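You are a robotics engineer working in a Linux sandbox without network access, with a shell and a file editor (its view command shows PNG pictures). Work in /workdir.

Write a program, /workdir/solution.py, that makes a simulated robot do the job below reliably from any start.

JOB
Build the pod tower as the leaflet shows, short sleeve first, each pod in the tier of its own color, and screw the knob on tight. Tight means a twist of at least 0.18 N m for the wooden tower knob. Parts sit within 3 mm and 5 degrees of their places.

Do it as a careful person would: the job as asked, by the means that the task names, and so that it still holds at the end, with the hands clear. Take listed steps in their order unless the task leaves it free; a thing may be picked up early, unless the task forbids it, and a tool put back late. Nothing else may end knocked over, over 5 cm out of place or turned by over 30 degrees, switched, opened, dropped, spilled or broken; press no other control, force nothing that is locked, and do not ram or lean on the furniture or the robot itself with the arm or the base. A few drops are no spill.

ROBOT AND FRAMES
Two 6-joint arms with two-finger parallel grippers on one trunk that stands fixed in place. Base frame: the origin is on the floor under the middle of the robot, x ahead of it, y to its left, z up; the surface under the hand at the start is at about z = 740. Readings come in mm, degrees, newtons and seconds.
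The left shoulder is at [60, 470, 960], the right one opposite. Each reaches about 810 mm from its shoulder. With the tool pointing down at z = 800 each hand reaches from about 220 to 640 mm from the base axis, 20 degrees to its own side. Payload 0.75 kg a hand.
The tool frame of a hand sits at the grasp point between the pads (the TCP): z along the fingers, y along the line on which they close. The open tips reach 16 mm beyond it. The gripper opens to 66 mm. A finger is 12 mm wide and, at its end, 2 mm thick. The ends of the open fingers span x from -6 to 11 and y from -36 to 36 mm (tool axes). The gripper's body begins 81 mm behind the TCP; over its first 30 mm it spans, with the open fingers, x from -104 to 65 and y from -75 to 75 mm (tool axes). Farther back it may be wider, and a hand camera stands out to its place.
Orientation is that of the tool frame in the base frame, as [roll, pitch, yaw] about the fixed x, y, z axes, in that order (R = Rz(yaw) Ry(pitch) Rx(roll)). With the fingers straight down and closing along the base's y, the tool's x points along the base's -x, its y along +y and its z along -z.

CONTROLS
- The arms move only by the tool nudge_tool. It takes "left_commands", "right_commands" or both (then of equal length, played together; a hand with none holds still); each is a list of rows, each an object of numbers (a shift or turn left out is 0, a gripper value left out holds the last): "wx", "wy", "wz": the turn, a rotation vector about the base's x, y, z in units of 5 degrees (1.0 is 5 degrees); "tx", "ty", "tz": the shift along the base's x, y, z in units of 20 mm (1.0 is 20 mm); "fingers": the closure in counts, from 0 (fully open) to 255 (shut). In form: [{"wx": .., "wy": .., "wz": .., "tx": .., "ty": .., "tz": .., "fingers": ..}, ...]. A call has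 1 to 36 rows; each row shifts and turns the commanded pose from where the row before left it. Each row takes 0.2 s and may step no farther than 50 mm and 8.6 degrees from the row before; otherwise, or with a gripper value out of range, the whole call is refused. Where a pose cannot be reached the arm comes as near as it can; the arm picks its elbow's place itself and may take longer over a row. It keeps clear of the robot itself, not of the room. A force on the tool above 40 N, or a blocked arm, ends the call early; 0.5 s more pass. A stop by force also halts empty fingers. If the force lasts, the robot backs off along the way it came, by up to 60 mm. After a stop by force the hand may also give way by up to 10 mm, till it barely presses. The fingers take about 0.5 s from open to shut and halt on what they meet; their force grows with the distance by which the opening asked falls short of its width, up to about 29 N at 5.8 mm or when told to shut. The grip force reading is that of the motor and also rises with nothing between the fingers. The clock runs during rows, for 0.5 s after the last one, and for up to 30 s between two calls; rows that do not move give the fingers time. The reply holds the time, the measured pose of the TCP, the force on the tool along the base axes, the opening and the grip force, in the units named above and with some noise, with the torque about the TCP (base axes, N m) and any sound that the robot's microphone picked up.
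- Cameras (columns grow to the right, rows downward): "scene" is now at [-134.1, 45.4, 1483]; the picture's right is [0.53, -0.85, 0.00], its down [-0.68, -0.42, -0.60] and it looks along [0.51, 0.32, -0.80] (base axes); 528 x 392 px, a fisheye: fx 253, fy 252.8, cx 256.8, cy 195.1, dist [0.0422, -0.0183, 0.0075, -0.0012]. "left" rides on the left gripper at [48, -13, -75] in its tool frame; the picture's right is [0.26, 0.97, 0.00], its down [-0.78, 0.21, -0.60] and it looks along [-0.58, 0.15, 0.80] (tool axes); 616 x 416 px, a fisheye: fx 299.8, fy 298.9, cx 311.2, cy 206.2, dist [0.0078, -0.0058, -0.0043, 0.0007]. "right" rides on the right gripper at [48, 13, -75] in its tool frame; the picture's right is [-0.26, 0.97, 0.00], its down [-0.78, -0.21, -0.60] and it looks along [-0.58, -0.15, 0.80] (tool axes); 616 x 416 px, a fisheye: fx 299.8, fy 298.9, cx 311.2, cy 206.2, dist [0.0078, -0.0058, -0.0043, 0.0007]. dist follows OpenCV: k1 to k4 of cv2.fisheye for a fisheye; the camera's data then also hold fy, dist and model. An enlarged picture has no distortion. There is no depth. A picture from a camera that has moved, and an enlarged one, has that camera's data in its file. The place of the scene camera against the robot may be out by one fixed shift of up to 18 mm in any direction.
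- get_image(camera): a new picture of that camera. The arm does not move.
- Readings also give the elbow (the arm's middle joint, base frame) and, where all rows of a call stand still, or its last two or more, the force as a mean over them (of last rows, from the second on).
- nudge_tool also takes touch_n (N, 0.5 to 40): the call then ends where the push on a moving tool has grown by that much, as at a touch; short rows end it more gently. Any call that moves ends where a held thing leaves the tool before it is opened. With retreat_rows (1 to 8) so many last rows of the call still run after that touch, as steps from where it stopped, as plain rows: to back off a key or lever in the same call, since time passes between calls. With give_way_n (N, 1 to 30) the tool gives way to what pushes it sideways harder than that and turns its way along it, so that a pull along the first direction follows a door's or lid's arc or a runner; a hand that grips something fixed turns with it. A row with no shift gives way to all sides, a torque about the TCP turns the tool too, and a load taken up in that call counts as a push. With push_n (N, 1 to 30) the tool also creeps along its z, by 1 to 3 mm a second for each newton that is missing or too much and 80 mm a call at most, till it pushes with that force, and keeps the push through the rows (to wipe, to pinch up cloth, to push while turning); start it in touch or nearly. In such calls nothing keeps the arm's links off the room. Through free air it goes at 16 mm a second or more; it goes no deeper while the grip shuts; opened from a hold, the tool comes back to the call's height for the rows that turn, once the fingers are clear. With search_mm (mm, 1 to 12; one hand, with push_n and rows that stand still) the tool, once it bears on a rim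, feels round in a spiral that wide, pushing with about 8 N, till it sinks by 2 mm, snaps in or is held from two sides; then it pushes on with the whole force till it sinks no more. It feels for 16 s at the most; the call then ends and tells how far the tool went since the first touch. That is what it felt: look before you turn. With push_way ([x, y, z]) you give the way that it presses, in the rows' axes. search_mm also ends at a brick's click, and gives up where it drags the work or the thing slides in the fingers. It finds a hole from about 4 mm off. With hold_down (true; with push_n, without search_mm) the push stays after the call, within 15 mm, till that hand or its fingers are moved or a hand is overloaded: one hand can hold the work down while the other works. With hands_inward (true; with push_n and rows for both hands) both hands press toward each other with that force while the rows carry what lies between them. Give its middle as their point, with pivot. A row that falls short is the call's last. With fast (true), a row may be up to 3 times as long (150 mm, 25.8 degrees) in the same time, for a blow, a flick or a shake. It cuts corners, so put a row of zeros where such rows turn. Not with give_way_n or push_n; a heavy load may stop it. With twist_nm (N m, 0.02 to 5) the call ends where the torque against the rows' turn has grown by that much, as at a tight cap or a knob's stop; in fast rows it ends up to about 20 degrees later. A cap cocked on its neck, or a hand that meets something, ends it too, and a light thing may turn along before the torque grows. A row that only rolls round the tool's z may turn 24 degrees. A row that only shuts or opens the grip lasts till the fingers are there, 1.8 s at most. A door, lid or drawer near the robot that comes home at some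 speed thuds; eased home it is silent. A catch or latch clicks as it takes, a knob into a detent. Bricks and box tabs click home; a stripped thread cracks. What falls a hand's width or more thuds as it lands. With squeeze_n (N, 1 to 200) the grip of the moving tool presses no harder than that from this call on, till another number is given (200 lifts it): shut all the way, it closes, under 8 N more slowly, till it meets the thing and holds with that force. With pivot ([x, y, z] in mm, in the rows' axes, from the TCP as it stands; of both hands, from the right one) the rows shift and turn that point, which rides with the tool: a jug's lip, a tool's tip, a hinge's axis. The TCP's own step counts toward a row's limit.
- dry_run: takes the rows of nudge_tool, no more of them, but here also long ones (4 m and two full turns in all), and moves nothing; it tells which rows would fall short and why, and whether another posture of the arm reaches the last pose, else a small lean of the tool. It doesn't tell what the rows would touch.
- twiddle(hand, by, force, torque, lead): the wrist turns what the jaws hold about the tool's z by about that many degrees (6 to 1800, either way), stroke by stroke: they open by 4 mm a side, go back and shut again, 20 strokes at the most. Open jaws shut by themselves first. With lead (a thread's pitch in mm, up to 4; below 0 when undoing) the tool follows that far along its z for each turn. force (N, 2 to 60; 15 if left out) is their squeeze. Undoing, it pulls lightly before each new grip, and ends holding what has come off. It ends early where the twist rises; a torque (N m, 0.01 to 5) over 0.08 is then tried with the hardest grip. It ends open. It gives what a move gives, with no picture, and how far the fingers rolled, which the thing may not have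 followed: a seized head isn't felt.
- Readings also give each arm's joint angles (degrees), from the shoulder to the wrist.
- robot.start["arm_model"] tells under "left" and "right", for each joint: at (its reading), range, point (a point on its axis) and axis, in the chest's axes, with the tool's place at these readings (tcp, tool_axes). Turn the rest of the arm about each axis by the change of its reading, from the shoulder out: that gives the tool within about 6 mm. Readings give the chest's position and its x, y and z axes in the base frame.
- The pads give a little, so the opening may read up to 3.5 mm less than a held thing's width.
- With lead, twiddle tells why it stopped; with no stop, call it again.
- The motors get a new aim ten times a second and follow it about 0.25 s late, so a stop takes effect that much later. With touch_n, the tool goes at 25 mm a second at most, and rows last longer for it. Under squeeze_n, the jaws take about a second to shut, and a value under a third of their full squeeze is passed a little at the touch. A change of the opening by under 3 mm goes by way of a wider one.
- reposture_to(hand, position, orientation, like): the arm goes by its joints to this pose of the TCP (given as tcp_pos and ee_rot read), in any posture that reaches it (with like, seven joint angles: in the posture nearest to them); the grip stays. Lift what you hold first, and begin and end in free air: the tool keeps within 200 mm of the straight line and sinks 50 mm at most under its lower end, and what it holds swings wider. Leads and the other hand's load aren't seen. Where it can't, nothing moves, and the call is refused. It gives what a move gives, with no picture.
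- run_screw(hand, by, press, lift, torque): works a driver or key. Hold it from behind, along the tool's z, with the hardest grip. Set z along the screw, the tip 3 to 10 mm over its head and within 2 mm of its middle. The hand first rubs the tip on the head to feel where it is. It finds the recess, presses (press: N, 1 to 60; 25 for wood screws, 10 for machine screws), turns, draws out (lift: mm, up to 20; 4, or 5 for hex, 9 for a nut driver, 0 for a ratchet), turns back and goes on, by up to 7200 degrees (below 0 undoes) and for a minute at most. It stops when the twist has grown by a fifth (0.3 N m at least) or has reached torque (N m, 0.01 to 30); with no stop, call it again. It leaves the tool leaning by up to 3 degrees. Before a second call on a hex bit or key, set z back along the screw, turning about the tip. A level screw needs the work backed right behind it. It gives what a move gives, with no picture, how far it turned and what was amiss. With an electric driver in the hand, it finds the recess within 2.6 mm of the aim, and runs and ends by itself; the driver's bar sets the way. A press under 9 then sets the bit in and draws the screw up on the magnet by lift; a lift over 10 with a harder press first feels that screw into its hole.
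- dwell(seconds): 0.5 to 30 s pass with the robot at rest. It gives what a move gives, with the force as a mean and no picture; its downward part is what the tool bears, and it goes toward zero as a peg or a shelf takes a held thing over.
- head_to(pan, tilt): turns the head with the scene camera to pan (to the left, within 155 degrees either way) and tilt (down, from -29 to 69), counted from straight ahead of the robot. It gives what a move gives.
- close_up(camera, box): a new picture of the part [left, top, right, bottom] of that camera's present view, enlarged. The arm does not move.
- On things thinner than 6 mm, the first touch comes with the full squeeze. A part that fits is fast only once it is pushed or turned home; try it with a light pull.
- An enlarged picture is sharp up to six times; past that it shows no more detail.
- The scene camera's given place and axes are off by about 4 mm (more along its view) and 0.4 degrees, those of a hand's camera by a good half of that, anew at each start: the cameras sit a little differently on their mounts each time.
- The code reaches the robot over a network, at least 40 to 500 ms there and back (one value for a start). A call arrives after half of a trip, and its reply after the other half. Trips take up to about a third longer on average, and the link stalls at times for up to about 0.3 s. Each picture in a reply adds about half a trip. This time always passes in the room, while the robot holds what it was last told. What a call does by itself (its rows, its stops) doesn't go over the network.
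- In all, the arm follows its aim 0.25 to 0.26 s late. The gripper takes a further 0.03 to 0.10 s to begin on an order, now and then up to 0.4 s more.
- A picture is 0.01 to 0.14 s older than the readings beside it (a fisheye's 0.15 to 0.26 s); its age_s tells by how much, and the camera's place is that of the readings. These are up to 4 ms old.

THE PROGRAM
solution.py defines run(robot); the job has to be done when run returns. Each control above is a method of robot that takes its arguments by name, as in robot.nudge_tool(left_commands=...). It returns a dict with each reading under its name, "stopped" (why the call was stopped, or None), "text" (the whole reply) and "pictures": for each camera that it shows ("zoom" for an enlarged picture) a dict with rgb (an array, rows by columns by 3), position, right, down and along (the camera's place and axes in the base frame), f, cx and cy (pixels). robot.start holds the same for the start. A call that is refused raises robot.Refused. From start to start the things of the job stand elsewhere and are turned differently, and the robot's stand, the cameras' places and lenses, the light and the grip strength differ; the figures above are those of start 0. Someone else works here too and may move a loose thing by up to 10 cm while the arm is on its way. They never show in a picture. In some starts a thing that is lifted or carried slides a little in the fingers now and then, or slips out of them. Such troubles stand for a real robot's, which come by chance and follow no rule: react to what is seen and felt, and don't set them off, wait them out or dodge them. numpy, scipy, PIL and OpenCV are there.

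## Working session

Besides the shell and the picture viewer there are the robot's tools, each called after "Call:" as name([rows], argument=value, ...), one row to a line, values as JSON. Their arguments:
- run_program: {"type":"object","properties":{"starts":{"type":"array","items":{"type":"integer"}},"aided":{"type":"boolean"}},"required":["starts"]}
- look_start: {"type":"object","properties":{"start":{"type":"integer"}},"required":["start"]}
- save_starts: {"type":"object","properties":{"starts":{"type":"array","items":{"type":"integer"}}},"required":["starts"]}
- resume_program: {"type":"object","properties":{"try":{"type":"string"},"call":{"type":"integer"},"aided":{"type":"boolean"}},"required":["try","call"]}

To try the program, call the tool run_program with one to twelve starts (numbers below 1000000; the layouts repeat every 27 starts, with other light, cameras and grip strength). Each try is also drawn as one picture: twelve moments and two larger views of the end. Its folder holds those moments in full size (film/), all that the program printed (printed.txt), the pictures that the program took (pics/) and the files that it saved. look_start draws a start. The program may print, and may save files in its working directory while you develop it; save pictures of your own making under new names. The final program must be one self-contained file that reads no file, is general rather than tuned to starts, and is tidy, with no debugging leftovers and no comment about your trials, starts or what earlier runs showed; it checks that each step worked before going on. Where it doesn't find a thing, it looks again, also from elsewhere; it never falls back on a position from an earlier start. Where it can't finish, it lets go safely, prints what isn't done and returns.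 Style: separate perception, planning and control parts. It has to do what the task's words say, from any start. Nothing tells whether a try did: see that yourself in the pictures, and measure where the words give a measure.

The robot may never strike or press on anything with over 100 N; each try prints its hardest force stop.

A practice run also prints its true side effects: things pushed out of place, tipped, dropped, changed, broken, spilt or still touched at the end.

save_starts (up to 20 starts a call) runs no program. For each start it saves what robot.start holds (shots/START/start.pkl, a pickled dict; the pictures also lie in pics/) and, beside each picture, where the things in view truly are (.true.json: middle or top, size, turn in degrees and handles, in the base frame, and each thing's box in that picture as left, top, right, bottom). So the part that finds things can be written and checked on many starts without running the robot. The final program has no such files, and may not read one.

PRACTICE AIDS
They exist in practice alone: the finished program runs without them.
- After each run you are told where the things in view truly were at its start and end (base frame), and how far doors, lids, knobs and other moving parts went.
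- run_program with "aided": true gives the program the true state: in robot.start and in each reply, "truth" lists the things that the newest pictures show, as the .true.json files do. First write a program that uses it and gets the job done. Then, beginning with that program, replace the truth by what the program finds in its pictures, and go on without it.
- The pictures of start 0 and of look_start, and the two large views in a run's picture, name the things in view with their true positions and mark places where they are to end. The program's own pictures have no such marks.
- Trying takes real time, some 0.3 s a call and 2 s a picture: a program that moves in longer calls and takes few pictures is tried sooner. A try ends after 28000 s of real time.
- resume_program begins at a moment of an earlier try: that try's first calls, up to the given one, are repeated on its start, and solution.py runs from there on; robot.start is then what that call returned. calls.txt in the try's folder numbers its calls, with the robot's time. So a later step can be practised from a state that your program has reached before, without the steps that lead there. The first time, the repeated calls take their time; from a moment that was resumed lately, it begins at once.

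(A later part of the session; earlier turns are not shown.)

```bash
cd /workdir && cat dev/src/45_world.py dev/src/55_site.py
```

```text
# ======================================================================================
# Perception: keeping track of what stands where
# ======================================================================================

BY_HAND = (4, 4, 2, 0.4, 0.4, 5)  # spread of a resting part's pose as a hand's camera sees it


@dataclass
class World:
    """What is known to stand on the table. The tower begins with the foot; unsure parts may be on it."""

    table: np.ndarray
    clutter: np.ndarray
    tower: list
    loose: list
    unsure: list = ()

    @property
    def foot(self):
        return self.tower[0]

    @property
    def tip(self):
        return self.foot.pose.to_world([0, 0, POST_TOP])

    @property
    def parts(self):
        return [*self.tower, *self.loose, *self.unsure]

    def without(self, part):
        return replace(self, tower=[p for p in self.tower if p is not part], loose=[p for p in self.loose if p is not part])

    def skew(self, part):
        """How far a square part is turned against the foot."""
        return wrap(part.pose.yaw - self.foot.pose.yaw, 90)

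    def missing(self, held=()):
        """The kinds of the parts whose whereabouts aren't known."""
        return list((Counter(ALL_KINDS) - Counter(part.kind for part in [*self.parts, *held])).elements())

    def open_seats(self):
        """The kind of part that comes next, and its seats that are still empty."""
        for kind, bearer, seats in STEPS:
            base = next(part.pose for part in self.tower if part.kind == bearer)
            taken = [part.pose.p for part in self.tower if part.kind == kind]
            empty = [base @ seat for seat in seats if all(norm((base @ seat).p - place) > 25 for place in taken)]
            if empty:
                return kind, empty
        return None, []

    def ahead(self, kind, foot_pose):
        """The world as it will be when that kind's turn has come, with the foot at that pose."""
        world = replace(self, tower=[self.foot.at(foot_pose)])
        while world.open_seats()[0] != kind:
            earlier, seats = world.open_seats()
            world.tower = world.tower + [Part(earlier, seat) for seat in seats]
            world.loose = [part for part in world.loose if part.kind != earlier]
        return world


def first_world(view, witnesses=()):
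    """The world as a mosaic shows it before the work begins."""
    table = table_top(view)
    parts = find_parts(view, ALL_KINDS, distance_to(table) < 15, witnesses=witnesses)
    return World(table, clutter_heights(view, parts, table), *([part for part in parts if (part.kind == "foot") == is_foot]
                                                               for is_foot in (True, False)))


def search_table(view, world, held=(), spread=ON_TABLE):
    """The world with those of its missing parts added that the view shows, upright or fallen."""
    for fallen in (False, True):
        found = find_parts(view.behind(world.parts), world.missing(held), distance_to(world.table) < 15, fallen, spread)
        found = [part for part in found if not any(overlap(part, other) for other in world.parts)]
        world = replace(world, tower=[p for p in found if p.kind == "foot"] or world.tower,
                        loose=world.loose + [p for p in found if p.kind != "foot"])
    return world


def layer_of(bearer, tower):
    """A square part of the tower with the pods that it bears."""
    return [part for part in tower if part.shape.paint == bearer.shape.paint]


def track_tower(view, tower, unsure):
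    """The tower as the view shows it, with the foot and each tier turned in their own way; else None."""
    base = tower[0].pose
    for (reach, step, angles), extra in itertools.product(((6, 2, [0]), (130, 5, range(-45, 46, 6))),
                                                          [list(unsure)] * bool(unsure) + [[]]):
        parts = tower + extra
        motion = best_motion([view], parts, yaws_about(base.p, angles), flat_shifts(reach, step), 0.6 * step)
        finer, share = fit([view], [part.moved(motion) for part in parts], Pose(motion.to_world(base.p)), ON_TABLE)
        if share > GOOD_MATCH:
            parts = [part.moved(finer @ motion) for part in parts]
            for bearer in [part for part in parts if part.shape.square]:
                layer = layer_of(bearer, parts)
                sight = view.behind(part for part in parts if part not in layer)
                spin = best_motion([sight], layer, yaws_about(bearer.pose.p, range(-8, 9)), np.zeros((1, 3)), 1.0)
                finer = fit([sight], [part.moved(spin) for part in layer], bearer.pose, [0.01] * 5 + [1.5], (1.2, 0.8))[0]
                parts = [part.moved(finer @ spin) if part in layer else part for part in parts]
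            return parts[:len(tower)]
    return None


def track_loose(view, world):
    """The loose parts that are still in their places, or may be so out of sight."""
    loose = []
    for part in world.loose:
        sight = view.behind(world.without(part).parts)
        seen, match = (part, 1.0) if sight.share_in_sight(part) < 0.4 else refit(sight, part)
        loose += [seen] * int(match > GOOD_MATCH)
    return loose


def seating(view, world, part):
    """A part where the view shows it, on its seat or higher up, and the share of its edges that show there."""
    sight = view.behind(world.parts)
    turns = yaws_about(part.pose.p, range(-8, 9, 2) if part.shape.square else [0])
    highest = POD_BODY if part.kind.endswith("pod") else world.tip[2] - part.pose.p[2]
    best = (part, 0.0)
    for rises in (np.zeros(1), np.arange(3, highest + 1)):
        seen = part.moved(best_motion([sight], [part], turns, rises[:, None] * UP, 1.0))
        motion, share = fit([sight], [seen], Pose(seen.middle), (0.7, 0.7, 1.2, 1, 1, 2), (1.5, 1.2, 0.8))
        if share > best[1] + 0.05:
            best = (seen.moved(motion), share)
    return best


def check_seats(view, world, held):
    """The world with those missing parts added that sit on the tower's next seats, or are stuck above them."""
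    kind, seats = world.open_seats()
    matches = [(seat, *seating(view, world, Part(kind, seat))) for seat in seats if kind in world.missing(held)]
    for seat, seen, match in sorted(matches, key=lambda option: -option[2]):
        if match > GOOD_MATCH and kind in world.missing(held):
            rise = seen.pose.p[2] - seat.p[2]
            if kind == "knob" or rise < 2.5:
                pose = Pose(seat.p + (kind == "knob") * rise * UP, rz(seen.pose.yaw))
                world = replace(world, tower=world.tower + [Part(kind, pose)])
            else:
                world = replace(world, loose=world.loose + [seen])
    return world


def updated_world(view, world, held):
    """The world as a new mosaic shows it, or None if the tower isn't to be seen."""
    tower = world.tower and track_tower(view.behind(world.loose), world.tower, world.unsure)
    if tower is None:
        return None
    world = replace(world, tower=tower, loose=track_loose(view, world), unsure=())
    world = search_table(view, check_seats(view, world, held) if tower else world, held)
    return replace(world, clutter=clutter_heights(view, world.parts, world.table))


def sight_part(view, part):
    """A resting part as a hand's camera sees it, and how well it matches there."""
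    motion = best_motion([view], [part], [Pose()], flat_shifts(9, 1.5), 1.5)
    return refit(view, part.moved(motion), BY_HAND)


def sight_load(view, tool, load):
    """The held part in the tool's frame, which it may have slid or swung in, and how well it matches."""
    pads, part = tool @ Pose(PADS), load.moved(tool)
    expected, options = max(view.share_in_sight(part), 0.1), []
    for angle, reach in [(0, 0), (0, 3)] + [(angle, 12) for angle in (0, -5, 5, -10, 10, -16, 16, -23, 23, -31, 31)]:
        steps = np.arange(-reach, reach + 1.0)
        swing = nudge(pads, [0, 0, 0, 0, angle, 0])
        seen = part.moved(best_motion([view], [part], [swing], lattice(steps, [0], steps) @ tool.R.T, 1.0))
        motion, share = fit([view], [seen], pads, (2, 0.7, 2, 1, 4, 1), (2.0, 1.2, 0.8, 0.6))
        seen = seen.moved(motion)
        share *= min(1.0, 0.15 + view.share_in_sight(seen) / expected)
        change = norm(seen.middle - part.middle) + norm(turn_of(seen.pose.R @ part.pose.R.T))
        options.append((share - min(0.003 * change, 0.04), seen.moved(tool.inv()), share))
    return max(options, key=lambda option: option[0])[1:]


def sight_tower(views, world, bearer):
    """The motion that takes the foot or a tier to where a hand's camera sees it, and how well the tower matches."""
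    motion = best_motion(views, world.tower, [Pose()], flat_shifts(6, 1.5), 1.2)
    top = Pose(motion.to_world(bearer.pose.to_world([0, 0, bearer.shape.height])))
    finer, share = fit(views, [part.moved(motion) for part in world.tower], top, (3, 3, 2, 0.5, 0.5, 1.5), (2.0, 1.5, 1.0))
    motion, layer = finer @ motion, layer_of(bearer, world.tower)
    views = [view.behind(part.moved(motion) for part in world.tower if part not in layer) for view in views]
    finer, _ = fit(views, [part.moved(motion) for part in layer], top, (1, 1, 1, 0.3, 0.3, 1.5), (1.2, 0.8, 0.6))
    return finer @ motion, share


class Eyes:
    """Takes the pictures."""

    def __init__(self, robot):
        self.robot = robot
        self.lenses = {hand: Camera(robot.get_image(camera=hand)["pictures"][hand]) for hand in HANDS}
        self.correction = Pose()
        self.tiles = []

    def _enlarged(self, name, camera, middle, half):
        corner = np.clip(middle - half, 0, camera.size - 2 * half).astype(int).tolist()
        reply = self.robot.close_up(camera=name, box=corner + [c + 2 * half for c in corner])
        return Camera(reply["pictures"]["zoom"])

    def face_table(self):
        self.robot.head_to(pan=0, tilt=48)
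        self.robot.dwell(seconds=0.5)
        self.tiles = [Camera(self.robot.get_image(camera="scene")["pictures"]["scene"])]

    def scene(self, anew=True):
        """The whole table as a mosaic of the scene camera's enlarged pictures."""
        whole = self.tiles[0]
        if anew:
            self.tiles[1:] = [self._enlarged("scene", whole, whole.project([480, y, TABLE]), 72) for y in (-430, 0, 430)]
        return View(mosaic([tile.at(self.correction @ tile.told) for tile in self.tiles]))

    def hand(self, arm, focus=None):
        """What a hand's camera sees, enlarged about the points of focus if there are any."""
        if focus is None:
            camera = Camera(self.robot.get_image(camera=arm.hand)["pictures"][arm.hand])
        else:
            lens = self.lenses[arm.hand].at(arm.tool @ arm.model.mount)
            pixels = np.clip(lens.project(focus), 0, lens.size)
            half = int(np.clip(np.ptp(pixels, axis=0).max() / 2 + 30, 60, 150))
            camera = self._enlarged(arm.hand, lens, (pixels.min(0) + pixels.max(0)) / 2, half)
        return View(arm.model.locate(camera), [fingers_at(arm.tool, arm.opening)])

# ======================================================================================
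# Planning: where the tower is built, and where parts are put aside
# ======================================================================================

UPRIGHT_REACH = 550.0  # how far from its shoulder a hand can screw the knob on
DRAG_LAG = 12.0  # how far the foot stays behind the hand's aim


@dataclass
class Site:
    """Where the foot is to stand, the parts in its way, and the hand and tool pose that drag it there."""

    pose: Pose
    swept: np.ndarray
    blockers: list
    hand: str = None
    tool: Pose = None


def present_site(world):
    return Site(world.foot.pose, footprint(world.foot.corners), [])


def spans(points):
    """The level distances from the left and the right shoulder."""
    return np.stack([norm((points - SHOULDER[hand])[..., :2]) for hand in HANDS], -1)


def drag_grip(planner, shift):
    """The cost, hand and tool pose of the best grip on the post for dragging the foot by the shift."""
    foot = planner.world.foot
    options = [(hand, tool) for tilt in (34, 42, 50, 58) for tool in grips_at(foot, tilt) for hand in HANDS]
    bounds = np.array([sum(planner.approach_strain(hand, tool.shifted(share * shift)) for share in (0, 0.5, 1.1)) / 3
                       for hand, tool in options])
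    index, cost = cheapest(bounds, lambda i: planner.approach_crowding(foot, options[i][1]))
    return (cost, None, None) if index is None else (cost, *options[index])


def choose_site(planner):
    """A site where one hand can screw the knob on and both can serve the tower, with the least to clear away."""
    world = planner.world
    foot, plate = world.foot, world.foot.pose.to_world(rounded_square(62.5, 4, 0, 16))
    places = np.r_[[foot.pose.p], lattice(range(280, 620, 15), range(-240, 241, 15), [TABLE])]
    shifts, near, far = places - foot.pose.p, spans(places).min(1), spans(places).max(1)
    moving = norm(shifts) > 0
    bounds = norm(shifts) / 250 + 1.2 * moving + (np.maximum(near - 500, 0) / 55) ** 2 + (np.maximum(far - 625, 0) / 45) ** 2
    bounds[near > UPRIGHT_REACH - 20 * moving] = np.inf
    for knob in (part for part in world.loose if part.kind == "knob"):
        bounds += 0.8 * (spans(knob.middle)[spans(places).argmin(1)] > 570)
    inland, sites = distance_to(~world.table | (world.clutter > 0)), {}

    def further_cost(index):
        swept = np.r_[plate, plate + shifts[index]]
        sides = ConvexHull(swept[:, :2]).equations
        blockers = [part for part in world.loose
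                    if moving[index] and (part.corners[:, :2] @ sides[:, :2].T + sides[:, 2]).max(1).min() < 22]
        sites[index] = Site(foot.pose.shifted(shifts[index]), footprint(swept), blockers)
        if not moving[index]:
            return 0.0
        if look_up(inland, plate + shifts[index]).min() < 30:
            return np.inf
        cost = sum(1 + 0.5 * part.shape.square for part in blockers)
        if bounds[index] + cost < best[0]:
            strain, sites[index].hand, sites[index].tool = drag_grip(planner, shifts[index])
            cost += strain / 2
            best[0] = min(best[0], bounds[index] + cost)
        return cost

    best = [np.inf]
    return sites.get(cheapest(bounds, further_cost)[0])


def free_spots(world, part, site):
    """Seats on the open table for a part, the handiest first."""
    others = world.without(part)
    taken = np.any([~world.table, world.clutter > 0, site.swept, *(footprint(p.corners) for p in others.parts)], axis=0)
    spots = lattice(range(260, 700, 20), range(-600, 601, 20), [TABLE])
    elbow_room = np.minimum(look_up(distance_to(taken), spots), look_up(distance_to(site.swept), spots) - 20) - part.shape.radius
    near, main = spans(spots).min(1), spans(spots)[:, spans(site.pose.p).argmin()]
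    behind = (spots[:, 0] > site.pose.p[0]) & (abs(spots[:, 1] - 1.3 * site.pose.p[1]) < 120)
    cost = (np.maximum(45 - elbow_room, 0) / 25) ** 2 + norm(spots - part.middle) / 700 + 1.5 * behind
    cost += (np.maximum(abs(near - 420) - 80, 0) / 70) ** 2 + np.maximum(main - 530, 0) / (20 if part.kind == "knob" else 500)
    cost[elbow_room < 14] = np.inf
    while np.isfinite(cost).any():
        spot = spots[cost.argmin()]
        cost[norm(spots - spot) < 50] = np.inf
        yield spot


def table_seats(spot, rest):
    turns = range(0, 90, 15) if rest.lean < 5 else range(0, 360, 30)
    return [Seat(Pose(spot, rz(angle)) @ rest, LIFT, 6, "table") for angle in turns]


def ready(planner, part, site):
    """Whether the part can go straight from its place to the tower when its turn has come."""
    world = planner.world.ahead(part.kind, site.pose)
    return planner.given(world).transfer([part], tower_seats(world), enough=4) is not None


def plan_relay(planner, part, site):
    """A transfer that stands the part on a free spot from which it can go to the tower; or that lays it over."""
    world, rests = planner.world, part.shape.rests()
    inverted = part.pose.lean > 150 and not part.shape.two_way
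    for spot in itertools.islice(free_spots(world, part, site), 16):
        plan = planner.transfer([part], table_seats(spot, next(r for r in rests if (5 < r.lean < 150) == inverted)), 1.0)
        if plan and (inverted or ready(planner.given(world.without(part)), part.at(plan.placing.goal), site)):
            return plan
    return None


def plan_setting_down(planner, hand, load, site):
    """A placing that puts a held part on a free spot: upright, or else as it hangs in the fingers."""
    hanging = Pose(R=TOOL_DOWN @ load.pose.R)
    hanging = hanging.shifted(-load.at(hanging).middle * [1, 1, 0] - load.at(hanging).corners[:, 2].min() * UP)
    for rest in (Pose(), hanging):
        for spot in itertools.islice(free_spots(planner.world, load.at(Pose(site.pose.p)), site), 16):
            seats = [replace(seat, slide=6 if rest is not hanging else 25) for seat in table_seats(spot, rest)]
            placing = planner.placing(hand, load.shape, load.pose.inv(), seats)
            if placing:
                return placing
    return None
```

```bash
cd /workdir && cat dev/src/50_plan.py dev/src/60_arm.py
```

```text
# ======================================================================================
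# Planning: room, grips, routes and places
# ======================================================================================

JOINT_LOW = np.array([-170, -100, 28, -130, 15, -170])
JOINT_HIGH = np.array([170, 68, 150, 130, 120, 170])
JOINT_COMFORT = np.array([20, 20, 30, 40, 20, 20])
LIFT = 45.0  # how far a part is lifted straight up
HOVER = 17.0  # how far over the post's tip a part waits
STROKE = 160.0  # the tool rolls this far to either side when it screws


class Room:
    """Tells how near the gripper comes to the things on the table."""

    def __init__(self, world):
        heights = world.clutter
        for part in world.parts:
            for solid in part.shape.solids:
                corners = part.pose.to_world(solid.corners)
                heights = np.maximum(heights, footprint(corners) * np.round(corners[:, 2].max() - TABLE))
        self.levels = np.unique(np.maximum(heights, 1))
        self.distances = np.stack([distance_to(heights >= level) for level in self.levels], -1)

    def gap(self, points):
        above = np.maximum(points[:, 2:] - TABLE - self.levels, 0)
        return np.sqrt((look_up(self.distances, points) ** 2 + above ** 2).min())

    def gaps(self, tool, opening):
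        """The room round the fingers and round the gripper's body."""
        fingers = tool.to_world(FINGER_POINTS + np.sign(FINGER_POINTS) * [0, opening / 2, 0])
        body = tool.to_world(BODY_POINTS)
        return self.gap(fingers) * (fingers[:, 2].min() > TABLE + 1.5), min(self.gap(body), body[:, 2].min() - TABLE)

    def crowding(self, tools, opening):
        """The cost of passing through these poses; infinite where one of them doesn't fit."""
        worst = 0.0
        for tool in tools:
            fingers, body = self.gaps(tool, opening)
            if fingers < 2 or body < 8:
                return np.inf
            worst = max(worst, 1.5 * max(0, 1 - fingers / 9) ** 2 + 2 * max(0, 1 - body / 30) ** 2)
        return worst

    def leeway(self, tool, opening, load=None):
        """The least room round the gripper and round a part that it holds."""
        room = min(*self.gaps(tool, opening), tool.p[2] - TABLE)
        if load is None:
            return room
        corners, middle = load.moved(tool).corners, load.moved(tool).middle
        points = np.concatenate([middle + share * (corners - middle) for share in np.linspace(1, 0, 6)])
        return min(room, self.gap(points), points[:, 2].min() - TABLE)


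def posture_cost(q):
    """How awkward joint angles are; infinite out of reach or beyond their limits."""
    margin = np.minimum(q - JOINT_LOW, JOINT_HIGH - q)
    cost = (np.maximum(0, 1 - margin / JOINT_COMFORT) ** 2).sum(-1) + 0.3 * (q[..., 3] / 90) ** 2
    return np.where((margin >= 0).all(-1), cost, np.inf)


def cheapest(bounds, further_cost, limit=np.inf):
    """The index with the least sum of its bound and its further cost, and that sum."""
    best = None
    for index in np.argsort(bounds):
        if bounds[index] >= limit - 0.05:
            break
        cost = bounds[index] + further_cost(index)
        if cost < limit:
            best, limit = index, cost
    return best, np.inf if best is None else limit


def grips_at(part, tilt):
    """Poses of the tool on the part, tilted so against its axis, with the jaws level and pointing down."""
    shape = part.shape
    axes = np.array([tool_axes(azimuth, tilt) for azimuth in range(0, 360, 90 if shape.square else 15)])
    tools = part.pose @ Pose([0, 0, shape.pinch] - axes @ PADS, axes)
    tips = tools.p[:, 2] + (tools.R[:, 2] @ lattice(FINGER[0, 1:3], [0], FINGER[0, :1]).T).min(1)
    floor = part.corners[:, 2].min() + 3 + shape.square * (TIER_PLATE + 1)
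    tools = tools.shifted(np.maximum(floor - tips, 0)[:, None] * UP)
    return tools[(abs(tools.R[:, 2, 1]) < 0.13) & (tools.R[:, 2, 2] < -0.45)]


def backed_off(tool):
    """The pose from which the hand looks at a part and then moves in on it."""
    back = np.maximum(45, (TABLE + 72 - tool.p[..., 2]) / -tool.R[..., 2, 2])
    return tool.shifted(-back[..., None] * tool.R[..., 2])


def wide_open(shape):
    return min(shape.width + 18, FULL_OPENING)


def just_open(shape):
    return shape.width + 10


@dataclass
class Seat:
    """A place for a part, the height over it from which it is lowered, and from how high it may slide home."""

    pose: Pose
    entry: float
    slide: float
    on: str
    bearer: Part = None


def tower_seats(world):
    """The seats of the leaflet's next step."""
    kind, poses = world.open_seats()
    if kind.endswith("pod"):
        tier = next(part for part in world.tower if part.kind == kind.replace("pod", "tier"))
        return [Seat(pose, POD_BODY + 22, 14, "tier", tier) for pose in poses]
    to_tip = world.tip[2] - poses[0].p[2]
    if kind == "knob":
        return [Seat(poses[0], to_tip + HOVER, 0, "thread", world.foot)]
    return [Seat(poses[0], to_tip + HOVER, min(55, to_tip - 10), "post", world.foot)]


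@dataclass
class Placing:
    """How a held part is seated: its pose there, and the height over that at which it is let go."""

    cost: float
    hand: str
    seat: Seat
    goal: Pose
    release: float


@dataclass
class Transfer:
    """How a part is taken to a seat; the grip is the tool's pose in the part's frame."""

    cost: float
    part: Part
    grip: Pose
    placing: Placing


class Planner:
    """Chooses hands, grips and routes in a given world. With some whim, it leaves the beaten track."""

    def __init__(self, world, models, whim=0):
        self.world, self.models, self.room = world, models, Room(world)
        self.whim, self.dice = min(0.4 * whim, 1.2), np.random.default_rng(whim)

    def given(self, world):
        return Planner(world, self.models)

    def strain(self, hand, tools):
        return posture_cost(self.models[hand].joints(tools))

    def approach_strain(self, hand, tools):
        return (self.strain(hand, tools) + self.strain(hand, backed_off(tools))) / 2

    def approach_crowding(self, part, tool):
        return self.room.crowding([tool.toward(backed_off(tool), s) for s in (0, 0.3, 0.6, 1)], wide_open(part.shape))

    def release_height(self, shape, tool, seat):
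        """The lowest height over the seat at which the fingers can let go, and the cost of getting there."""
        best = (np.inf, None)
        for height in (0, 3, 6, 10, 14, 18, 25, 32, 40, 47, 54):
            fall = 1.4 * height / max(seat.slide, 1)
            if height <= seat.slide and fall < best[0]:
                cost = self.room.crowding([tool.shifted(height * UP)], just_open(shape)) + fall
                best = min(best, (cost, height), key=lambda option: option[0])
        if best[1] is None:
            return best
        way = [tool.shifted(h * UP) for h in np.linspace(seat.entry, best[1], 4, endpoint=False)]
        return best[0] + 0.3 * self.room.crowding(way, shape.width), best[1]

    def release_for(self, hand, shape, tool, seat):
        """The height at which to let go of a part that this pose of the tool would seat; None if it can't be done."""
        height = self.release_height(shape, tool, seat)[1]
        if height is not None and all(np.isfinite(self.strain(hand, tool.shifted(h * UP))) for h in (height, seat.entry)):
            return height
        return None

    def placing(self, hand, shape, grip, seats, limit=np.inf):
        """The best way to seat a part that is held with that grip, or None."""
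        options = [(seat, seat.pose @ Pose(R=rz(spin)) @ flip) for seat in seats for flip in shape.flips()
                   for spin in range(0, 360, 90 if shape.square else 15)]
        tools = Pose.stack([goal for _, goal in options]) @ grip
        bounds = sum(self.strain(hand, tools.shifted(height * UP)) for height in (seats[0].slide / 2, seats[0].entry)) / 2
        bounds[(abs(tools.R[:, 2, 1]) > 0.3) | (tools.R[:, 2, 2] > -0.4)] = np.inf
        if seats[0].on == "thread":
            bounds += np.nan_to_num(abs(self.models[hand].joints(tools)[:, 5] - STROKE * SIDE[hand])) / 60
        releases = {}

        def further_cost(index):
            cost, releases[index] = self.release_height(shape, tools[index], options[index][0])
            return cost

        index, cost = cheapest(bounds + self.whim * self.dice.random(len(bounds)), further_cost, limit)
        return None if index is None else Placing(cost, hand, *options[index], releases[index])

    def transfer(self, parts, seats, enough=0.0):
        """The best way to take one of the parts to one of the seats, or the first good enough; else None."""
        options = []
        for part, hand, tilt in itertools.product(parts, HANDS, [0] if seats[0].on == "thread" else range(-170, 181, 10)):
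            for flip in part.shape.flips() if abs(tilt) <= 90 or not part.shape.two_way else []:
                tools = grips_at(part.at(part.pose @ flip), tilt)
                if len(tools.p):
                    bounds = self.approach_strain(hand, tools) + 0.3 * self.strain(hand, tools.shifted(LIFT * UP))
                    bounds += 1.5 * (tools.R[:, 2, 2] + 1) + 0.5 * (tilt < 0) + self.whim * self.dice.random(len(bounds))
                    options.append((bounds, hand, part, tools))
        best, limit = None, np.inf
        for bounds, hand, part, tools in sorted(options, key=lambda option: option[0].min()):
            index, cost = cheapest(bounds, lambda i: self.approach_crowding(part, tools[i]), limit)
            if index is not None:
                grip = part.pose.inv() @ tools[index]
                placing = self.placing(hand, part.shape, grip, seats, limit - cost)
                if placing:
                    limit = cost + placing.cost
                    best = Transfer(limit, part, grip, placing)
            if limit < enough:
                break
        return best

    def peeks(self, hand, hover, load, lens):
        """A pose on either side of the hover from which the hand's camera sees the stud past its load."""
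        foot, poses = self.world.foot, []
        stud = np.concatenate([ring(5, z, 6) for z in (0, -6, -12)]) + self.world.tip
        for side in (1, -1):
            options = []
            for x, y, z in lattice((0, -30), (35, 60, 90, 120), (0, -40)):
                tool = hover.shifted(hover.R @ [x, side * y, z] + 12 * UP)
                sight = Sight(lens.at(tool @ self.models[hand].mount), [fingers_at(tool, load.shape.width), load.moved(tool)])
                seen = sight.unhidden(stud, foot) & sight.camera.shows(sight.camera.project(stud), 30)
                options.append((self.strain(hand, tool) / 4 + norm([x, y, z]) / 100 + 4 * (1 - seen.mean()), tool))
            index, cost = cheapest(np.array([cost for cost, _ in options]), lambda i: 0 if self.room.leeway(
                options[i][1], load.shape.width, load) > 15 else np.inf, 3.5)
            poses += [] if index is None else [options[index][1]]
        return poses

    def route(self, hand, start, end, opening, load=None, margin=25):
        """Joint angles to pass through, no higher up than it takes to keep clear of everything."""
        model = self.models[hand]
        ends = [model.tool(q) for q in (start, end)]
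        at_ends = [self.room.leeway(tool, opening, load) for tool in ends]

        def shortfall(corners):
            worst = 0.0
            for a, b in zip(corners, corners[1:]):
                for share in np.linspace(0, 1, int(abs(b - a)[:5].max() / 2.5 + abs(b - a)[5] / 12) + 2)[1:]:
                    tool = model.tool(a + share * (b - a))
                    need = min(margin, *(room - 3 + 0.3 * norm(tool.p - e.p) for room, e in zip(at_ends, ends)))
                    worst = max(worst, need - self.room.leeway(tool, opening, load))
            return worst

        routes = []
        for level in TABLE + np.array([0, 110, 150, 190, 230, 270, 320]):
            corners = [start, raised(hand, start, level), raised(hand, end, level), end]
            routes.append((shortfall(corners), corners[1:]))
            if routes[-1][0] <= 0:
                break
        return min(routes, key=lambda option: option[0])[1]


def raised(hand, q, level):
    """The joint angles that lift the tool to a level, drawing it in as far as its reach demands."""
    _, wrist, tool = arm_points(hand, q)
    rise, out = level - tool.p[2], (wrist - SHOULDER[hand]) * [1, 1, 0]
    if rise <= 0:
        return q
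    reach = np.sqrt(max(585 ** 2 - (wrist[2] + rise - SHOULDER[hand][2]) ** 2, 0))
    higher = inverse(hand, tool.shifted(rise * UP - unit(out) * max(0, norm(out) - reach)))
    return higher if abs(higher - q)[3:].max() < 60 and higher[4] < JOINT_HIGH[4] else np.r_[higher[:3], q[3:]]


def survey_postures(planner, hand, lens, lids):
    """Postures, each unlike those before it, from which the hand's camera sees many of the lids."""
    model, options = planner.models[hand], []
    bearing = heading(lids.mean(0) - SHOULDER[hand])
    for swing, out, height, tilt, twist, roll in lattice((-25, 0, 25), (340, 450, 560), (120, 200, 290), (0, 20, 40),
                                                         (-35, 0, 35), (-130, -60, 0, 60, 130)):
        place = SHOULDER[hand] * [1, 1, 0] + out * rz(bearing + swing)[:, 0] + (TABLE + height) * UP
        tool = Pose(place, tool_axes(bearing + swing + twist, tilt, roll))
        camera = lens.at(tool @ model.mount)
        pixels = camera.project(lids)
        plain = (pixels[:, 1] < 0.55 * camera.size[1]) | (abs(pixels[:, 0] - camera.centre[0]) < 0.13 * camera.size[0])
        seen = (camera.shows(pixels, 45) & plain & (norm(lids - camera.pose.p) < 480)).sum()
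        if seen >= 3 and place[0] > 250:
            options.append((model.joints(tool), seen))
    postures, seen = (np.array(column) for column in zip(*options))
    scaled = postures / [15, 12, 18, 22, 18, 70]
    novelty = np.where(posture_cost(postures) < 0.6, 3.0, 0.0)
    while novelty.max() > 0:
        index = (novelty * np.sqrt(seen)).argmax()
        novelty[index] = 0
        if planner.room.leeway(model.tool(postures[index]), FULL_OPENING) > 50:
            novelty = np.minimum(np.where(novelty == 3.0, 9.0, novelty), np.nan_to_num(norm(scaled - scaled[index])))
            yield postures[index]

# ======================================================================================
# Control: moving the soft arms
# ======================================================================================


def eased(seconds):
    """Shares of the way at the end of each row, for a soft start and stop."""
    count = max(1, int(np.ceil(seconds / 0.2)))
    if count < 3:
        return np.arange(1, count + 1) / count
    steps = np.r_[0.3, 0.7, np.ones(count - 1), 0.7, 0.3, 0.1]
    return np.cumsum(steps) / steps.sum()


class Arm:
    """Drives one arm along joint paths, making up for the lag that weight and friction cause."""

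    def __init__(self, robot, hand):
        self.robot, self.hand = robot, hand
        self.model = ArmModel(hand)
        self.slack = np.zeros(6)  # how far the joints' aims lie from where they would rest without friction
        self.load = None  # the held part, in the tool's frame
        self.note(robot.start)

    def note(self, reply):
        self.reply = reply
        axes = Rotation.from_euler("xyz", reply[self.hand + "_ee_rot"], degrees=True).as_matrix()
        told = np.delete(reply[self.hand + "_joint angles"], 2)
        solved = inverse(self.hand, Pose(reply[self.hand + "_tcp_pos"], axes))
        self.q = solved if abs(solved - told).max() < 1 else told
        self.opening = reply[self.hand + "_grip_width"]
        self.twist = reply[self.hand + "_ft_torque"][2]

    @property
    def tool(self):
        return self.model.tool(self.q)

    def sag(self, q):
        """How far the joints' aims lie above the readings under the arm's own weight."""
        elbow, wrist, tool = arm_points(self.hand, q)
        out = rz(-SIDE[self.hand] * q[0])[:, 0]
        hand = wrist + 0.4 * (tool.p - wrist)
        levers = np.array([wrist - SHOULDER[self.hand], hand - elbow]) @ out / 1000
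        return np.array([0, -2.6 * levers[0], -1.5 * levers[1], 0, 0, 0])

    def play(self, q):
        """How far a moving joint lags behind its aim; the shoulder's friction grows with its load."""
        return np.array([0.12, max(0.3, -0.55 * self.sag(q)[1]), 0.33, 0.07, 0.07, 0.0])

    def rows_along(self, path):
        """Rows that take the readings through the path, and the joints' aims and slack after them."""
        aim = self.q + self.sag(self.q) + self.slack
        pose, before, rows = forward(self.hand, aim), self.q, []
        slack = np.clip(self.slack, -self.play(self.q), self.play(self.q))
        for q in path:
            moving = abs(q - before) > 0.04
            slack = np.where(moving, self.play(q) * np.sign(q - before), slack)
            aim = q + self.sag(q) + slack
            ahead = forward(self.hand, aim)
            shift, spin = ahead.p - pose.p, turn_of(ahead.R @ pose.R.T)
            parts = int(max(norm(shift) / 48, norm(spin) / 8.2)) + 1
            values = np.r_[shift / 20, spin / 5] / parts
            rows += [dict(zip(("tx", "ty", "tz", "wx", "wy", "wz"), values.tolist())) for _ in range(parts)]
            before, pose = np.where(moving, q, before), ahead
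        return rows, aim, slack

    def follow(self, path, rest=0, contact=False, **options):
        """Runs along a joint path; tells whether it got through without a stop."""
        if not np.isfinite(path).all():
            return False
        rows, aim, slack = self.rows_along(path)
        rows += [{"tx": 0.0} for _ in range(rest)]
        before = self.q
        for first in range(0, len(rows), 36):
            self.note(self.robot.nudge_tool(**{self.hand + "_commands": rows[first:first + 36]}, **options))
            if self.reply["stopped"] or any("out of reach" in key for key in self.reply):
                self.slack = np.zeros(6)
                return False
        self.slack = aim - self.q - self.sag(self.q)
        if not contact:
            dragged = (abs(self.q - before) > 0.12) & ((self.q - before) * slack > 0)
            self.slack = np.where(dragged, slack, np.clip(self.slack, -self.play(self.q), self.play(self.q)))
        return True

    def swing(self, corners, speed=200.0):
        """Goes through a list of joint angles along straight lines in joint space."""
        path = []
        for a, b in zip([self.q, *corners], corners):
            places = np.array([forward(self.hand, q).p for q in np.linspace(a, b, 7)])
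            seconds = max(norm(np.diff(places, axis=0)).sum() / speed, abs(b - a).max() / (0.18 * speed))
            path += [a + share * (b - a) for share in eased(seconds) if seconds > 0]
        return self.follow(path, rest=1)

    def line(self, goal, speed=80.0, **options):
        """Takes the tool along a straight line to a true pose."""
        start = self.tool
        seconds = max(norm(goal.p - start.p) / speed, norm(turn_of(goal.R @ start.R.T)) / (0.25 * speed))
        return self.follow([self.model.joints(start.toward(goal, share)) for share in eased(seconds)], **options)

    def miss(self, goal, point):
        """The way from a point of the tool to where it is with the tool at the goal."""
        return goal.to_world(point) - self.tool.to_world(point)

    def steer(self, miss, point, drop=0.0):
        """Lowers the wrist, and takes a point of the tool sideways by the wrist's own joints, which stick least."""
        wrist = self.tool.to_world([0, 0, -WRIST_TO_TCP])
        swing = np.degrees(0.9 * np.cross(UP, miss) / (self.tool.to_world(point) - wrist)[2])
        return self.follow([self.model.joints(nudge(Pose(wrist), [0, 0, -drop, *swing]) @ self.tool)])

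    def settle(self, goal, point, tolerance):
        """Corrects the pose until the readings put that point of the tool at the goal."""
        for _ in range(9):
            miss = self.miss(goal, point)
            roughly = norm(miss[:2]) < 3 and abs(miss[2]) < 1.7 and norm(turn_of(goal.R @ self.tool.R.T)) < 1.8
            if roughly and norm(miss[:2]) < tolerance:
                return True
            if not (self.steer(miss, point) if roughly else self.line(goal, 25)):
                break
        return False

    def glide(self, goal, point, tolerance, steps=10):
        """Brings a point of the tool down to the goal in short steps, so that no big joint has to turn back."""
        for _ in range(steps):
            miss = self.miss(goal, point)
            if norm(miss[:2]) < tolerance and miss[2] > -1:
                return True
            if norm(miss[:2]) > 7 or not self.steer(miss, point, np.clip(-miss[2], 0, 3)):
                break
        return False

    def lower(self, goal, allowance, speed=45.0):
        """Goes down to a pose where it may meet something; tells whether it got to within the allowance."""
        for beyond in (0, 4, 7):
            if not self.line(goal.shifted(-beyond * UP), speed, contact=True):
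                break
            if self.tool.p[2] - goal.p[2] < allowance:
                return True
        return False

    def relax(self):
        """Stops pushing against whatever the hand touches."""
        self.follow([self.q])

    def fingers(self, opening):
        count = float(np.clip(255 * (1 - opening / FULL_OPENING), 0, 255))
        self.note(self.robot.nudge_tool(**{self.hand + "_commands": [{"fingers": count}]}))
```

```bash
cd /workdir && cat dev/src/70_build.py
```

```text
# ======================================================================================
# Control: the steps of the job
# ======================================================================================

PARK = {hand: inverse(hand, Pose([280, 540 * SIDE[hand], 1080], TOOL_DOWN)) for hand in HANDS}
TIGHT = 0.3  # N m at the wrist, beyond its own friction


class Setback(Exception):
    """A step didn't work; the robot may look and try again."""


class Stuck(Exception):
    """The job can't be finished."""


def lower_end(load, tool):
    """The middle of a held part's lower face, in the tool's frame."""
    ends = load.pose.to_world([[0, 0, 0], [0, 0, load.shape.height]])
    return ends[tool.to_world(ends)[:, 2].argmin()]


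def holding(arm, goal, height=0.0):
    """The tool's pose that holds the arm's load at a height over the goal."""
    return goal.shifted(height * UP) @ arm.load.pose.inv()


class Builder:
    def __init__(self, robot):
        self.arms = {hand: Arm(robot, hand) for hand in HANDS}
        self.eyes = Eyes(robot)
        self.world = self.planner = self.site = None
        self.margin = 50.0  # the room that is kept when travelling
        self.setbacks = 0  # since the tower last grew
        self.tight = False

    def believe(self, world):
        self.world = world
        self.planner = Planner(world, {hand: arm.model for hand, arm in self.arms.items()}, self.setbacks)

    @property
    def loads(self):
        return [arm.load for arm in self.arms.values() if arm.load]

    # ---- Moving -----------------------------------------------------------------------

    def require(self, arm, worked, what):
        """Raises a setback if the hand has lost its load or a move didn't work."""
        if arm.load and arm.opening < arm.load.shape.width - 7:
            kind, arm.load = arm.load.kind, None
            raise Setback(f"the {kind} slipped out of the fingers")
        if not worked:
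            raise Setback(f"could not {what}")

    def travel(self, arm, q):
        self.require(arm, np.isfinite(q).all(), "reach the next pose")
        corners = self.planner.route(arm.hand, arm.q, q, arm.opening, arm.load, self.margin)
        self.require(arm, arm.swing(corners), "move freely")

    def park(self):
        for arm in self.arms.values():
            for _ in range(3):
                if abs(arm.q - PARK[arm.hand]).max() > 5:
                    with suppress(Setback):
                        self.travel(arm, PARK[arm.hand])

    # ---- Looking ----------------------------------------------------------------------

    def set_up(self):
        """Clears the view, finds the parts and learns the arms' errors."""
        for hand, arm in self.arms.items():
            arm.swing([raised(hand, arm.q, 1080), PARK[hand]])
        self.eyes.face_table()
        scene = self.eyes.scene()
        self.believe(first_world(scene))
        pods = [part for part in self.world.loose if part.kind.endswith("pod")]
        if len(pods) < 4:
            raise Stuck("too few pods are in view")
        calibration = Calibration(scene.camera, pods)
        views = [view for arm in self.arms.values() for view in self.calibrate(arm, calibration, pods)]
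        self.eyes.correction, self.margin = calibration.unpack(calibration.values)[1], 25.0
        witnesses = [View(arm.model.locate(view.camera)) for arm, view in views]
        self.believe(first_world(self.eyes.scene(), witnesses))

    def calibrate(self, arm, calibration, pods):
        """Looks at the pods from varied postures; gives the views that were of use."""
        region = distance_to(np.any([footprint(pod.corners) for pod in pods], axis=0)) < 70
        postures = survey_postures(self.planner, arm.hand, self.eyes.lenses[arm.hand], calibration.lids)
        views = []
        for q in itertools.islice(postures, 14):
            with suppress(Setback):
                self.travel(arm, q)
                view = self.eyes.hand(arm)
                seen = find_parts(view, [pod.kind for pod in pods], region, spread=(8, 8, 8, 2, 2, 5))
                views += [(arm, view)] * calibration.add(arm.hand, view.camera, seen)
                for hand, model in calibration.unpack(calibration.values)[0].items():
                    self.arms[hand].model = model
            if len(views) == 7:
                break
        self.believe(self.world)
        self.park()
        if len(views) < 4:
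            raise Stuck(f"the {arm.hand} hand's camera doesn't find the pods")
        return views

    def survey(self):
        """Clears the view and brings the world up to date, checking what was put on the tower last."""
        self.park()
        world = updated_world(self.eyes.scene(), self.world, self.loads)
        if world is None:
            raise Stuck("the tower is not to be seen")
        if len(world.tower) > len(self.world.tower):
            self.setbacks = 0
        self.believe(world)

    def seek(self, kind):
        """Looks with the hands' cameras into what the scene camera can't see, until a part of the kind is found."""
        view, points = self.eyes.scene(anew=False), level_points(10 * CELL)
        hidden = sample(view.covered_by(self.world.parts).astype(np.float32), view.camera.project(points)) > 0.5
        points, lost = points[hidden & self.world.table[::10, ::10]], self.world.missing(self.loads).count(kind)
        for arm in self.arms.values():
            for q in itertools.islice(survey_postures(self.planner, arm.hand, self.eyes.lenses[arm.hand], points), 5):
                self.travel(arm, q)
                self.believe(search_table(self.eyes.hand(arm), self.world, self.loads, BY_HAND))
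                if self.world.missing(self.loads).count(kind) < lost:
                    return
            self.park()
        raise Setback(f"could not find the {kind}")

    def check_load(self, arm, also=np.zeros((0, 3))):
        """Measures how the part lies in the fingers; gives the view, which also shows the given points."""
        load = arm.load.moved(arm.tool)
        view = self.eyes.hand(arm, np.r_[load.corners, also] if load.shape.radius < 20 else None)
        load, match = sight_load(view, arm.tool, arm.load)
        self.require(arm, match > 0.45, f"make out the {load.kind} in the fingers")
        arm.load = load
        return view.behind([load.moved(arm.tool)])

    def take_aim(self, arm, placing):
        """Hovers over the seat and measures the load and the tower; gives the goal as the hand's camera sees it."""
        seat, views = placing.seat, []
        hover = holding(arm, placing.goal, seat.entry)
        if seat.on == "table":
            self.travel(arm, arm.model.joints(hover))
            self.check_load(arm)
            return placing.goal
        top = np.r_[ring(30, 0), ring(30, -50)] + self.world.tip
        for peek in self.planner.peeks(arm.hand, hover, arm.load, self.eyes.lenses[arm.hand]) * (seat.on != "tier"):
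            self.travel(arm, arm.model.joints(peek))
            views.append(self.eyes.hand(arm, top).behind([arm.load.moved(arm.tool)]))
        self.travel(arm, arm.model.joints(hover))
        views.append(self.check_load(arm, top))
        motion, match = sight_tower([view.behind(self.world.loose) for view in views], self.world, seat.bearer)
        self.require(arm, match > 0.45, "find the tower where it was")
        return motion @ placing.goal

    # ---- Handling ---------------------------------------------------------------------

    def close_on(self, arm, part, grip):
        """Looks at a part from close by, moves in and grips it; gives the part as it was seen."""
        arm.fingers(wide_open(part.shape))
        self.travel(arm, arm.model.joints(backed_off(part.pose @ grip)))
        seen, match = sight_part(self.eyes.hand(arm).behind(self.world.without(part).parts), part)
        if match < GOOD_MATCH - 0.1:
            if part in self.world.loose:
                self.believe(self.world.without(part))
            raise Setback(f"the {part.kind} is no longer where it was")
        tool = seen.pose @ grip
        reached = arm.line(tool.toward(backed_off(tool), 0.12), 60) and arm.settle(tool, PADS, 1.0)
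        if reached:
            arm.fingers(0)
        if not reached or not -7 < arm.opening - part.shape.width < 2:
            self.let_go(arm, part.shape, backed_off(arm.tool))
            raise Setback(f"could not grip the {part.kind}")
        return seen

    def let_go(self, arm, shape, retreat):
        arm.relax()
        arm.fingers(just_open(shape))
        arm.load = None
        arm.line(retreat)

    def pick(self, plan):
        arm, tip = self.arms[plan.placing.hand], self.world.tip
        seen = self.close_on(arm, plan.part, plan.grip)
        self.believe(self.world.without(plan.part))
        arm.load = seen.moved(arm.tool.inv())
        arm.load.pose.p[1] -= arm.load.middle[1]
        on_post = norm((seen.middle - tip)[:2]) < 8
        lift = tip[2] + HOVER - seen.pose.p[2] if on_post else LIFT
        self.require(arm, arm.line(arm.tool.shifted(lift * UP), contact=on_post), f"lift the {seen.kind}")

    def place(self, placing):
        """Takes the held part to its seat and leaves it there."""
        arm, seat = self.arms[placing.hand], placing.seat
        part = Part(arm.load.kind, seat.pose)
        goal = self.take_aim(arm, placing)
        release = self.planner.release_for(arm.hand, part.shape, holding(arm, placing.goal), seat)
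        self.require(arm, release is not None, f"seat the {part.kind} as it now lies in the fingers")
        hover = holding(arm, goal, seat.entry)
        try:
            if seat.on == "table":
                self.set_down(arm, goal, release)
            elif seat.on == "tier":
                self.sink_pod(arm, goal, release, self.world.skew(seat.bearer))
            else:
                self.thread(arm, goal, seat.entry - HOVER)
                if seat.on == "post":
                    self.require(arm, arm.lower(holding(arm, goal, release), 6), f"slide the {part.kind} down the post")
                else:
                    self.catch_thread(arm, goal.shifted((seat.entry - HOVER) * UP).p)
        except Setback:
            arm.line(arm.tool.shifted((hover.p[2] - arm.tool.p[2]) * UP), 50, contact=True)
            raise
        if seat.on == "thread":
            self.turn_knob(arm, arm.load.moved(arm.tool))
        else:
            self.let_go(arm, part.shape, arm.tool.shifted((hover.p[2] - arm.tool.p[2]) * UP))
        self.believe(replace(self.world, loose=self.world.loose + [part]) if seat.on == "table"
                     else replace(self.world, unsure=[part]))

    def set_down(self, arm, goal, release):
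        lined_up = arm.settle(holding(arm, goal, release + 20), arm.load.middle, 2.5)
        self.require(arm, lined_up and arm.lower(holding(arm, goal, release - 1), 2.5), f"set the {arm.load.kind} down")

    def sink_pod(self, arm, goal, release, skew):
        """Lowers a pod into its hole, drawing a tier that is turned against the foot straight with it."""
        middle = arm.load.middle
        self.require(arm, arm.settle(holding(arm, goal, POD_BODY + 8), middle, 1.5), "line up the pod")
        straight = nudge(self.world.foot.pose, [0, 0, 0, 0, 0, -np.clip(1.2 * skew, -6, 6)])
        low = holding(arm, Pose(straight.to_world(goal.p), goal.R), release)
        self.require(arm, arm.lower(low.shifted(6 * UP), 5, 30), "lower the pod into its hole")
        arm.glide(low, middle, 0.6, steps=4)
        self.require(arm, arm.tool.p[2] < low.p[2] + 8, "lower the pod into its hole")

    def thread(self, arm, goal, tip):
        """Slips the held part's hole over the stud, whose tip is that high over the goal."""
        load, hole = arm.load, lower_end(arm.load, arm.tool)
        lined_up = arm.line(holding(arm, goal, tip + 11), 25) and arm.glide(holding(arm, goal, tip + 3), hole, 0.5)
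        self.require(arm, lined_up, f"line up the {load.kind}")
        way = arm.miss(holding(arm, goal, tip - (5 if load.kind == "knob" else 9)), hole)[2]
        self.require(arm, arm.lower(arm.tool.shifted(way * UP), 4.5, 20), f"get the {load.kind} over the stud")
        self.check_load(arm)
        self.require(arm, norm(lower_end(arm.load, arm.tool) - hole) < 4, f"get the {load.kind} over the stud")

    def drag(self, site):
        """Slides the foot to the site by its post."""
        arm, foot = self.arms[site.hand], self.world.foot
        self.close_on(arm, foot, foot.pose.inv() @ site.tool)
        start, shift = arm.tool, site.pose.p - foot.pose.p
        arm.line(start.shifted(shift + DRAG_LAG * unit(shift) + UP), 40, contact=True)
        moved = (arm.tool.p - start.p) * [1, 1, 0]
        arm.relax()
        arm.fingers(wide_open(foot.shape))
        arm.line(backed_off(arm.tool))
        self.believe(replace(self.world, tower=[part.moved(Pose(moved)) for part in self.world.tower]))

    # ---- The knob ---------------------------------------------------------------------

    def stroke(self, arm, axis):
        """Turns the gripped knob as far as the wrist goes; tells whether it turned freely all the way."""
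        start, angle = arm.tool, STROKE + arm.q[5] * SIDE[arm.hand]
        shares = np.linspace(0, 1, int(abs(angle) / 8) + 2)[1:]
        path = [arm.model.joints(nudge(Pose(axis), [0, 0, -3 - s, 0, 0, -angle * s]) @ start) for s in shares]
        return arm.follow(path, contact=True, twist_nm=0.2)

    def catch_thread(self, arm, tip):
        """Gives the knob its first turn, and checks that the stud has drawn it in."""
        self.stroke(arm, tip)
        self.check_load(arm)
        self.require(arm, arm.load.moved(arm.tool).pose.p[2] < tip[2] - 4, "catch the thread with the knob")

    def tighten(self, arm, friction):
        """Leans on the knob by degrees; tells whether the twist has grown to tight."""
        for lead in (3, 4, 5, 5.5, 6, 6, 6.5, 6.5, 7, 7, 7, 7):
            if arm.q[5] * SIDE[arm.hand] < -STROKE - 5:
                break
            arm.follow([arm.q - [0, 0, 0, 0, 0, lead * SIDE[arm.hand]]], rest=2, contact=True)
            if arm.twist > TIGHT + friction:
                arm.follow([], rest=2, contact=True)
                if arm.twist > TIGHT + friction - 0.04:
                    return True
        return False

    def turn_knob(self, arm, knob):
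        """Screws the knob down, stroke by stroke, until it is tight; starts at it and ends over it."""
        shape, frictions = knob.shape, [0.04]
        for _ in range(16):
            arm.relax()
            arm.fingers(just_open(shape) + 3)
            arm.load = None
            arm.swing([np.r_[arm.q[:5], STROKE * SIDE[arm.hand]]], 400)
            knob, match = sight_part(self.eyes.hand(arm), knob.at(Pose(knob.pose.p)))
            grip = Pose(knob.pose.p + (shape.pinch + PADS[2]) * UP, tool_axes(arm.tool.yaw + 180, 0))
            if match < GOOD_MATCH - 0.1 or not arm.settle(grip, PADS, 0.7):
                break
            arm.fingers(0)
            if self.stroke(arm, knob.pose.p):
                frictions.append(arm.twist)
            elif self.tighten(arm, np.clip(np.median(frictions), 0, 0.1)):
                self.tight = True
                break
        self.let_go(arm, shape, arm.tool.shifted(40 * UP))

    def resume_knob(self):
        """Goes back to a knob that is on the stud but not yet tight."""
        knob = self.world.tower[-1]
        self.believe(replace(self.world.without(knob), unsure=[knob]))
        arm = self.arms[HANDS[spans(knob.pose.p).argmin()]]
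        over = Pose(knob.pose.p + (knob.shape.pinch + PADS[2] + 40) * UP, TOOL_DOWN)
        arm.fingers(wide_open(knob.shape))
        self.travel(arm, np.r_[arm.model.joints(over)[:5], STROKE * SIDE[arm.hand]])
        self.require(arm, arm.line(Pose(over.p - 40 * UP, arm.tool.R), 40), "reach the knob")
        self.turn_knob(arm, knob)

    # ---- The whole job ----------------------------------------------------------------

    def move(self, plan, what):
        if plan is None:
            raise Setback(f"found no way to {what}")
        self.pick(plan)
        self.place(plan.placing)

    def unload(self, arm, to_tower):
        """Places a part that is still in the hand: on the tower if it may and can go there, else on the table."""
        placing = to_tower and self.planner.placing(arm.hand, arm.load.shape, arm.load.pose.inv(), tower_seats(self.world))
        placing = placing or plan_setting_down(self.planner, arm.hand, arm.load, self.site or present_site(self.world))
        if placing is None:
            raise Stuck(f"found no place to put the {arm.load.kind} down")
        self.place(placing)

    def prepare(self):
        """Takes one step toward a site with all parts within reach of it; tells whether one was needed."""
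        self.site = site = choose_site(self.planner)
        if site is None:
            raise Stuck("found no site within reach for the tower")
        if site.blockers:
            self.move(plan_relay(self.planner, site.blockers[0], site), f"clear the {site.blockers[0].kind} away")
        elif site.hand:
            self.drag(site)
        else:
            plans = (plan_relay(self.planner, part, site) for part in self.world.loose if not ready(self.planner, part, site))
            plan = next(filter(None, plans), None)
            if plan is None:
                self.site = None
                return False
            self.move(plan, "hand a part over")
        return True

    def next_step(self):
        """Does the one thing that is needed next."""
        world, planner = self.world, self.planner
        if not world.tower:
            return self.seek("foot")
        kind, _ = world.open_seats()
        for arm in self.arms.values():
            if arm.load:
                return self.unload(arm, arm.load.kind == kind and self.site is None and self.setbacks % 3)
        if kind is None:
            return self.resume_knob()
        if len(world.tower) == 1 and self.prepare():
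            return None
        parts = [part for part in world.loose if part.kind == kind]
        if not parts:
            return self.seek(kind)
        plan = planner.transfer(parts, tower_seats(world))
        return self.move(plan or plan_relay(planner, parts[self.setbacks % len(parts)], present_site(world)), f"move the {kind}")

    def build(self):
        self.set_up()
        for _ in range(60):
            if self.tight and len(self.world.tower) == len(ALL_KINDS):
                return
            try:
                self.next_step()
            except Setback as setback:
                print(f"Setback: {setback}.")
                self.setbacks += 1
                if self.setbacks > 7:
                    raise Stuck(str(setback)) from setback
            self.survey()
        raise Stuck("too many steps were needed")


def run(robot):
    builder = Builder(robot)
    try:
        builder.build()
        print("The tower is built and the knob is tight.")
    except Stuck as reason:
        print(f"Not done: {reason}.")
```

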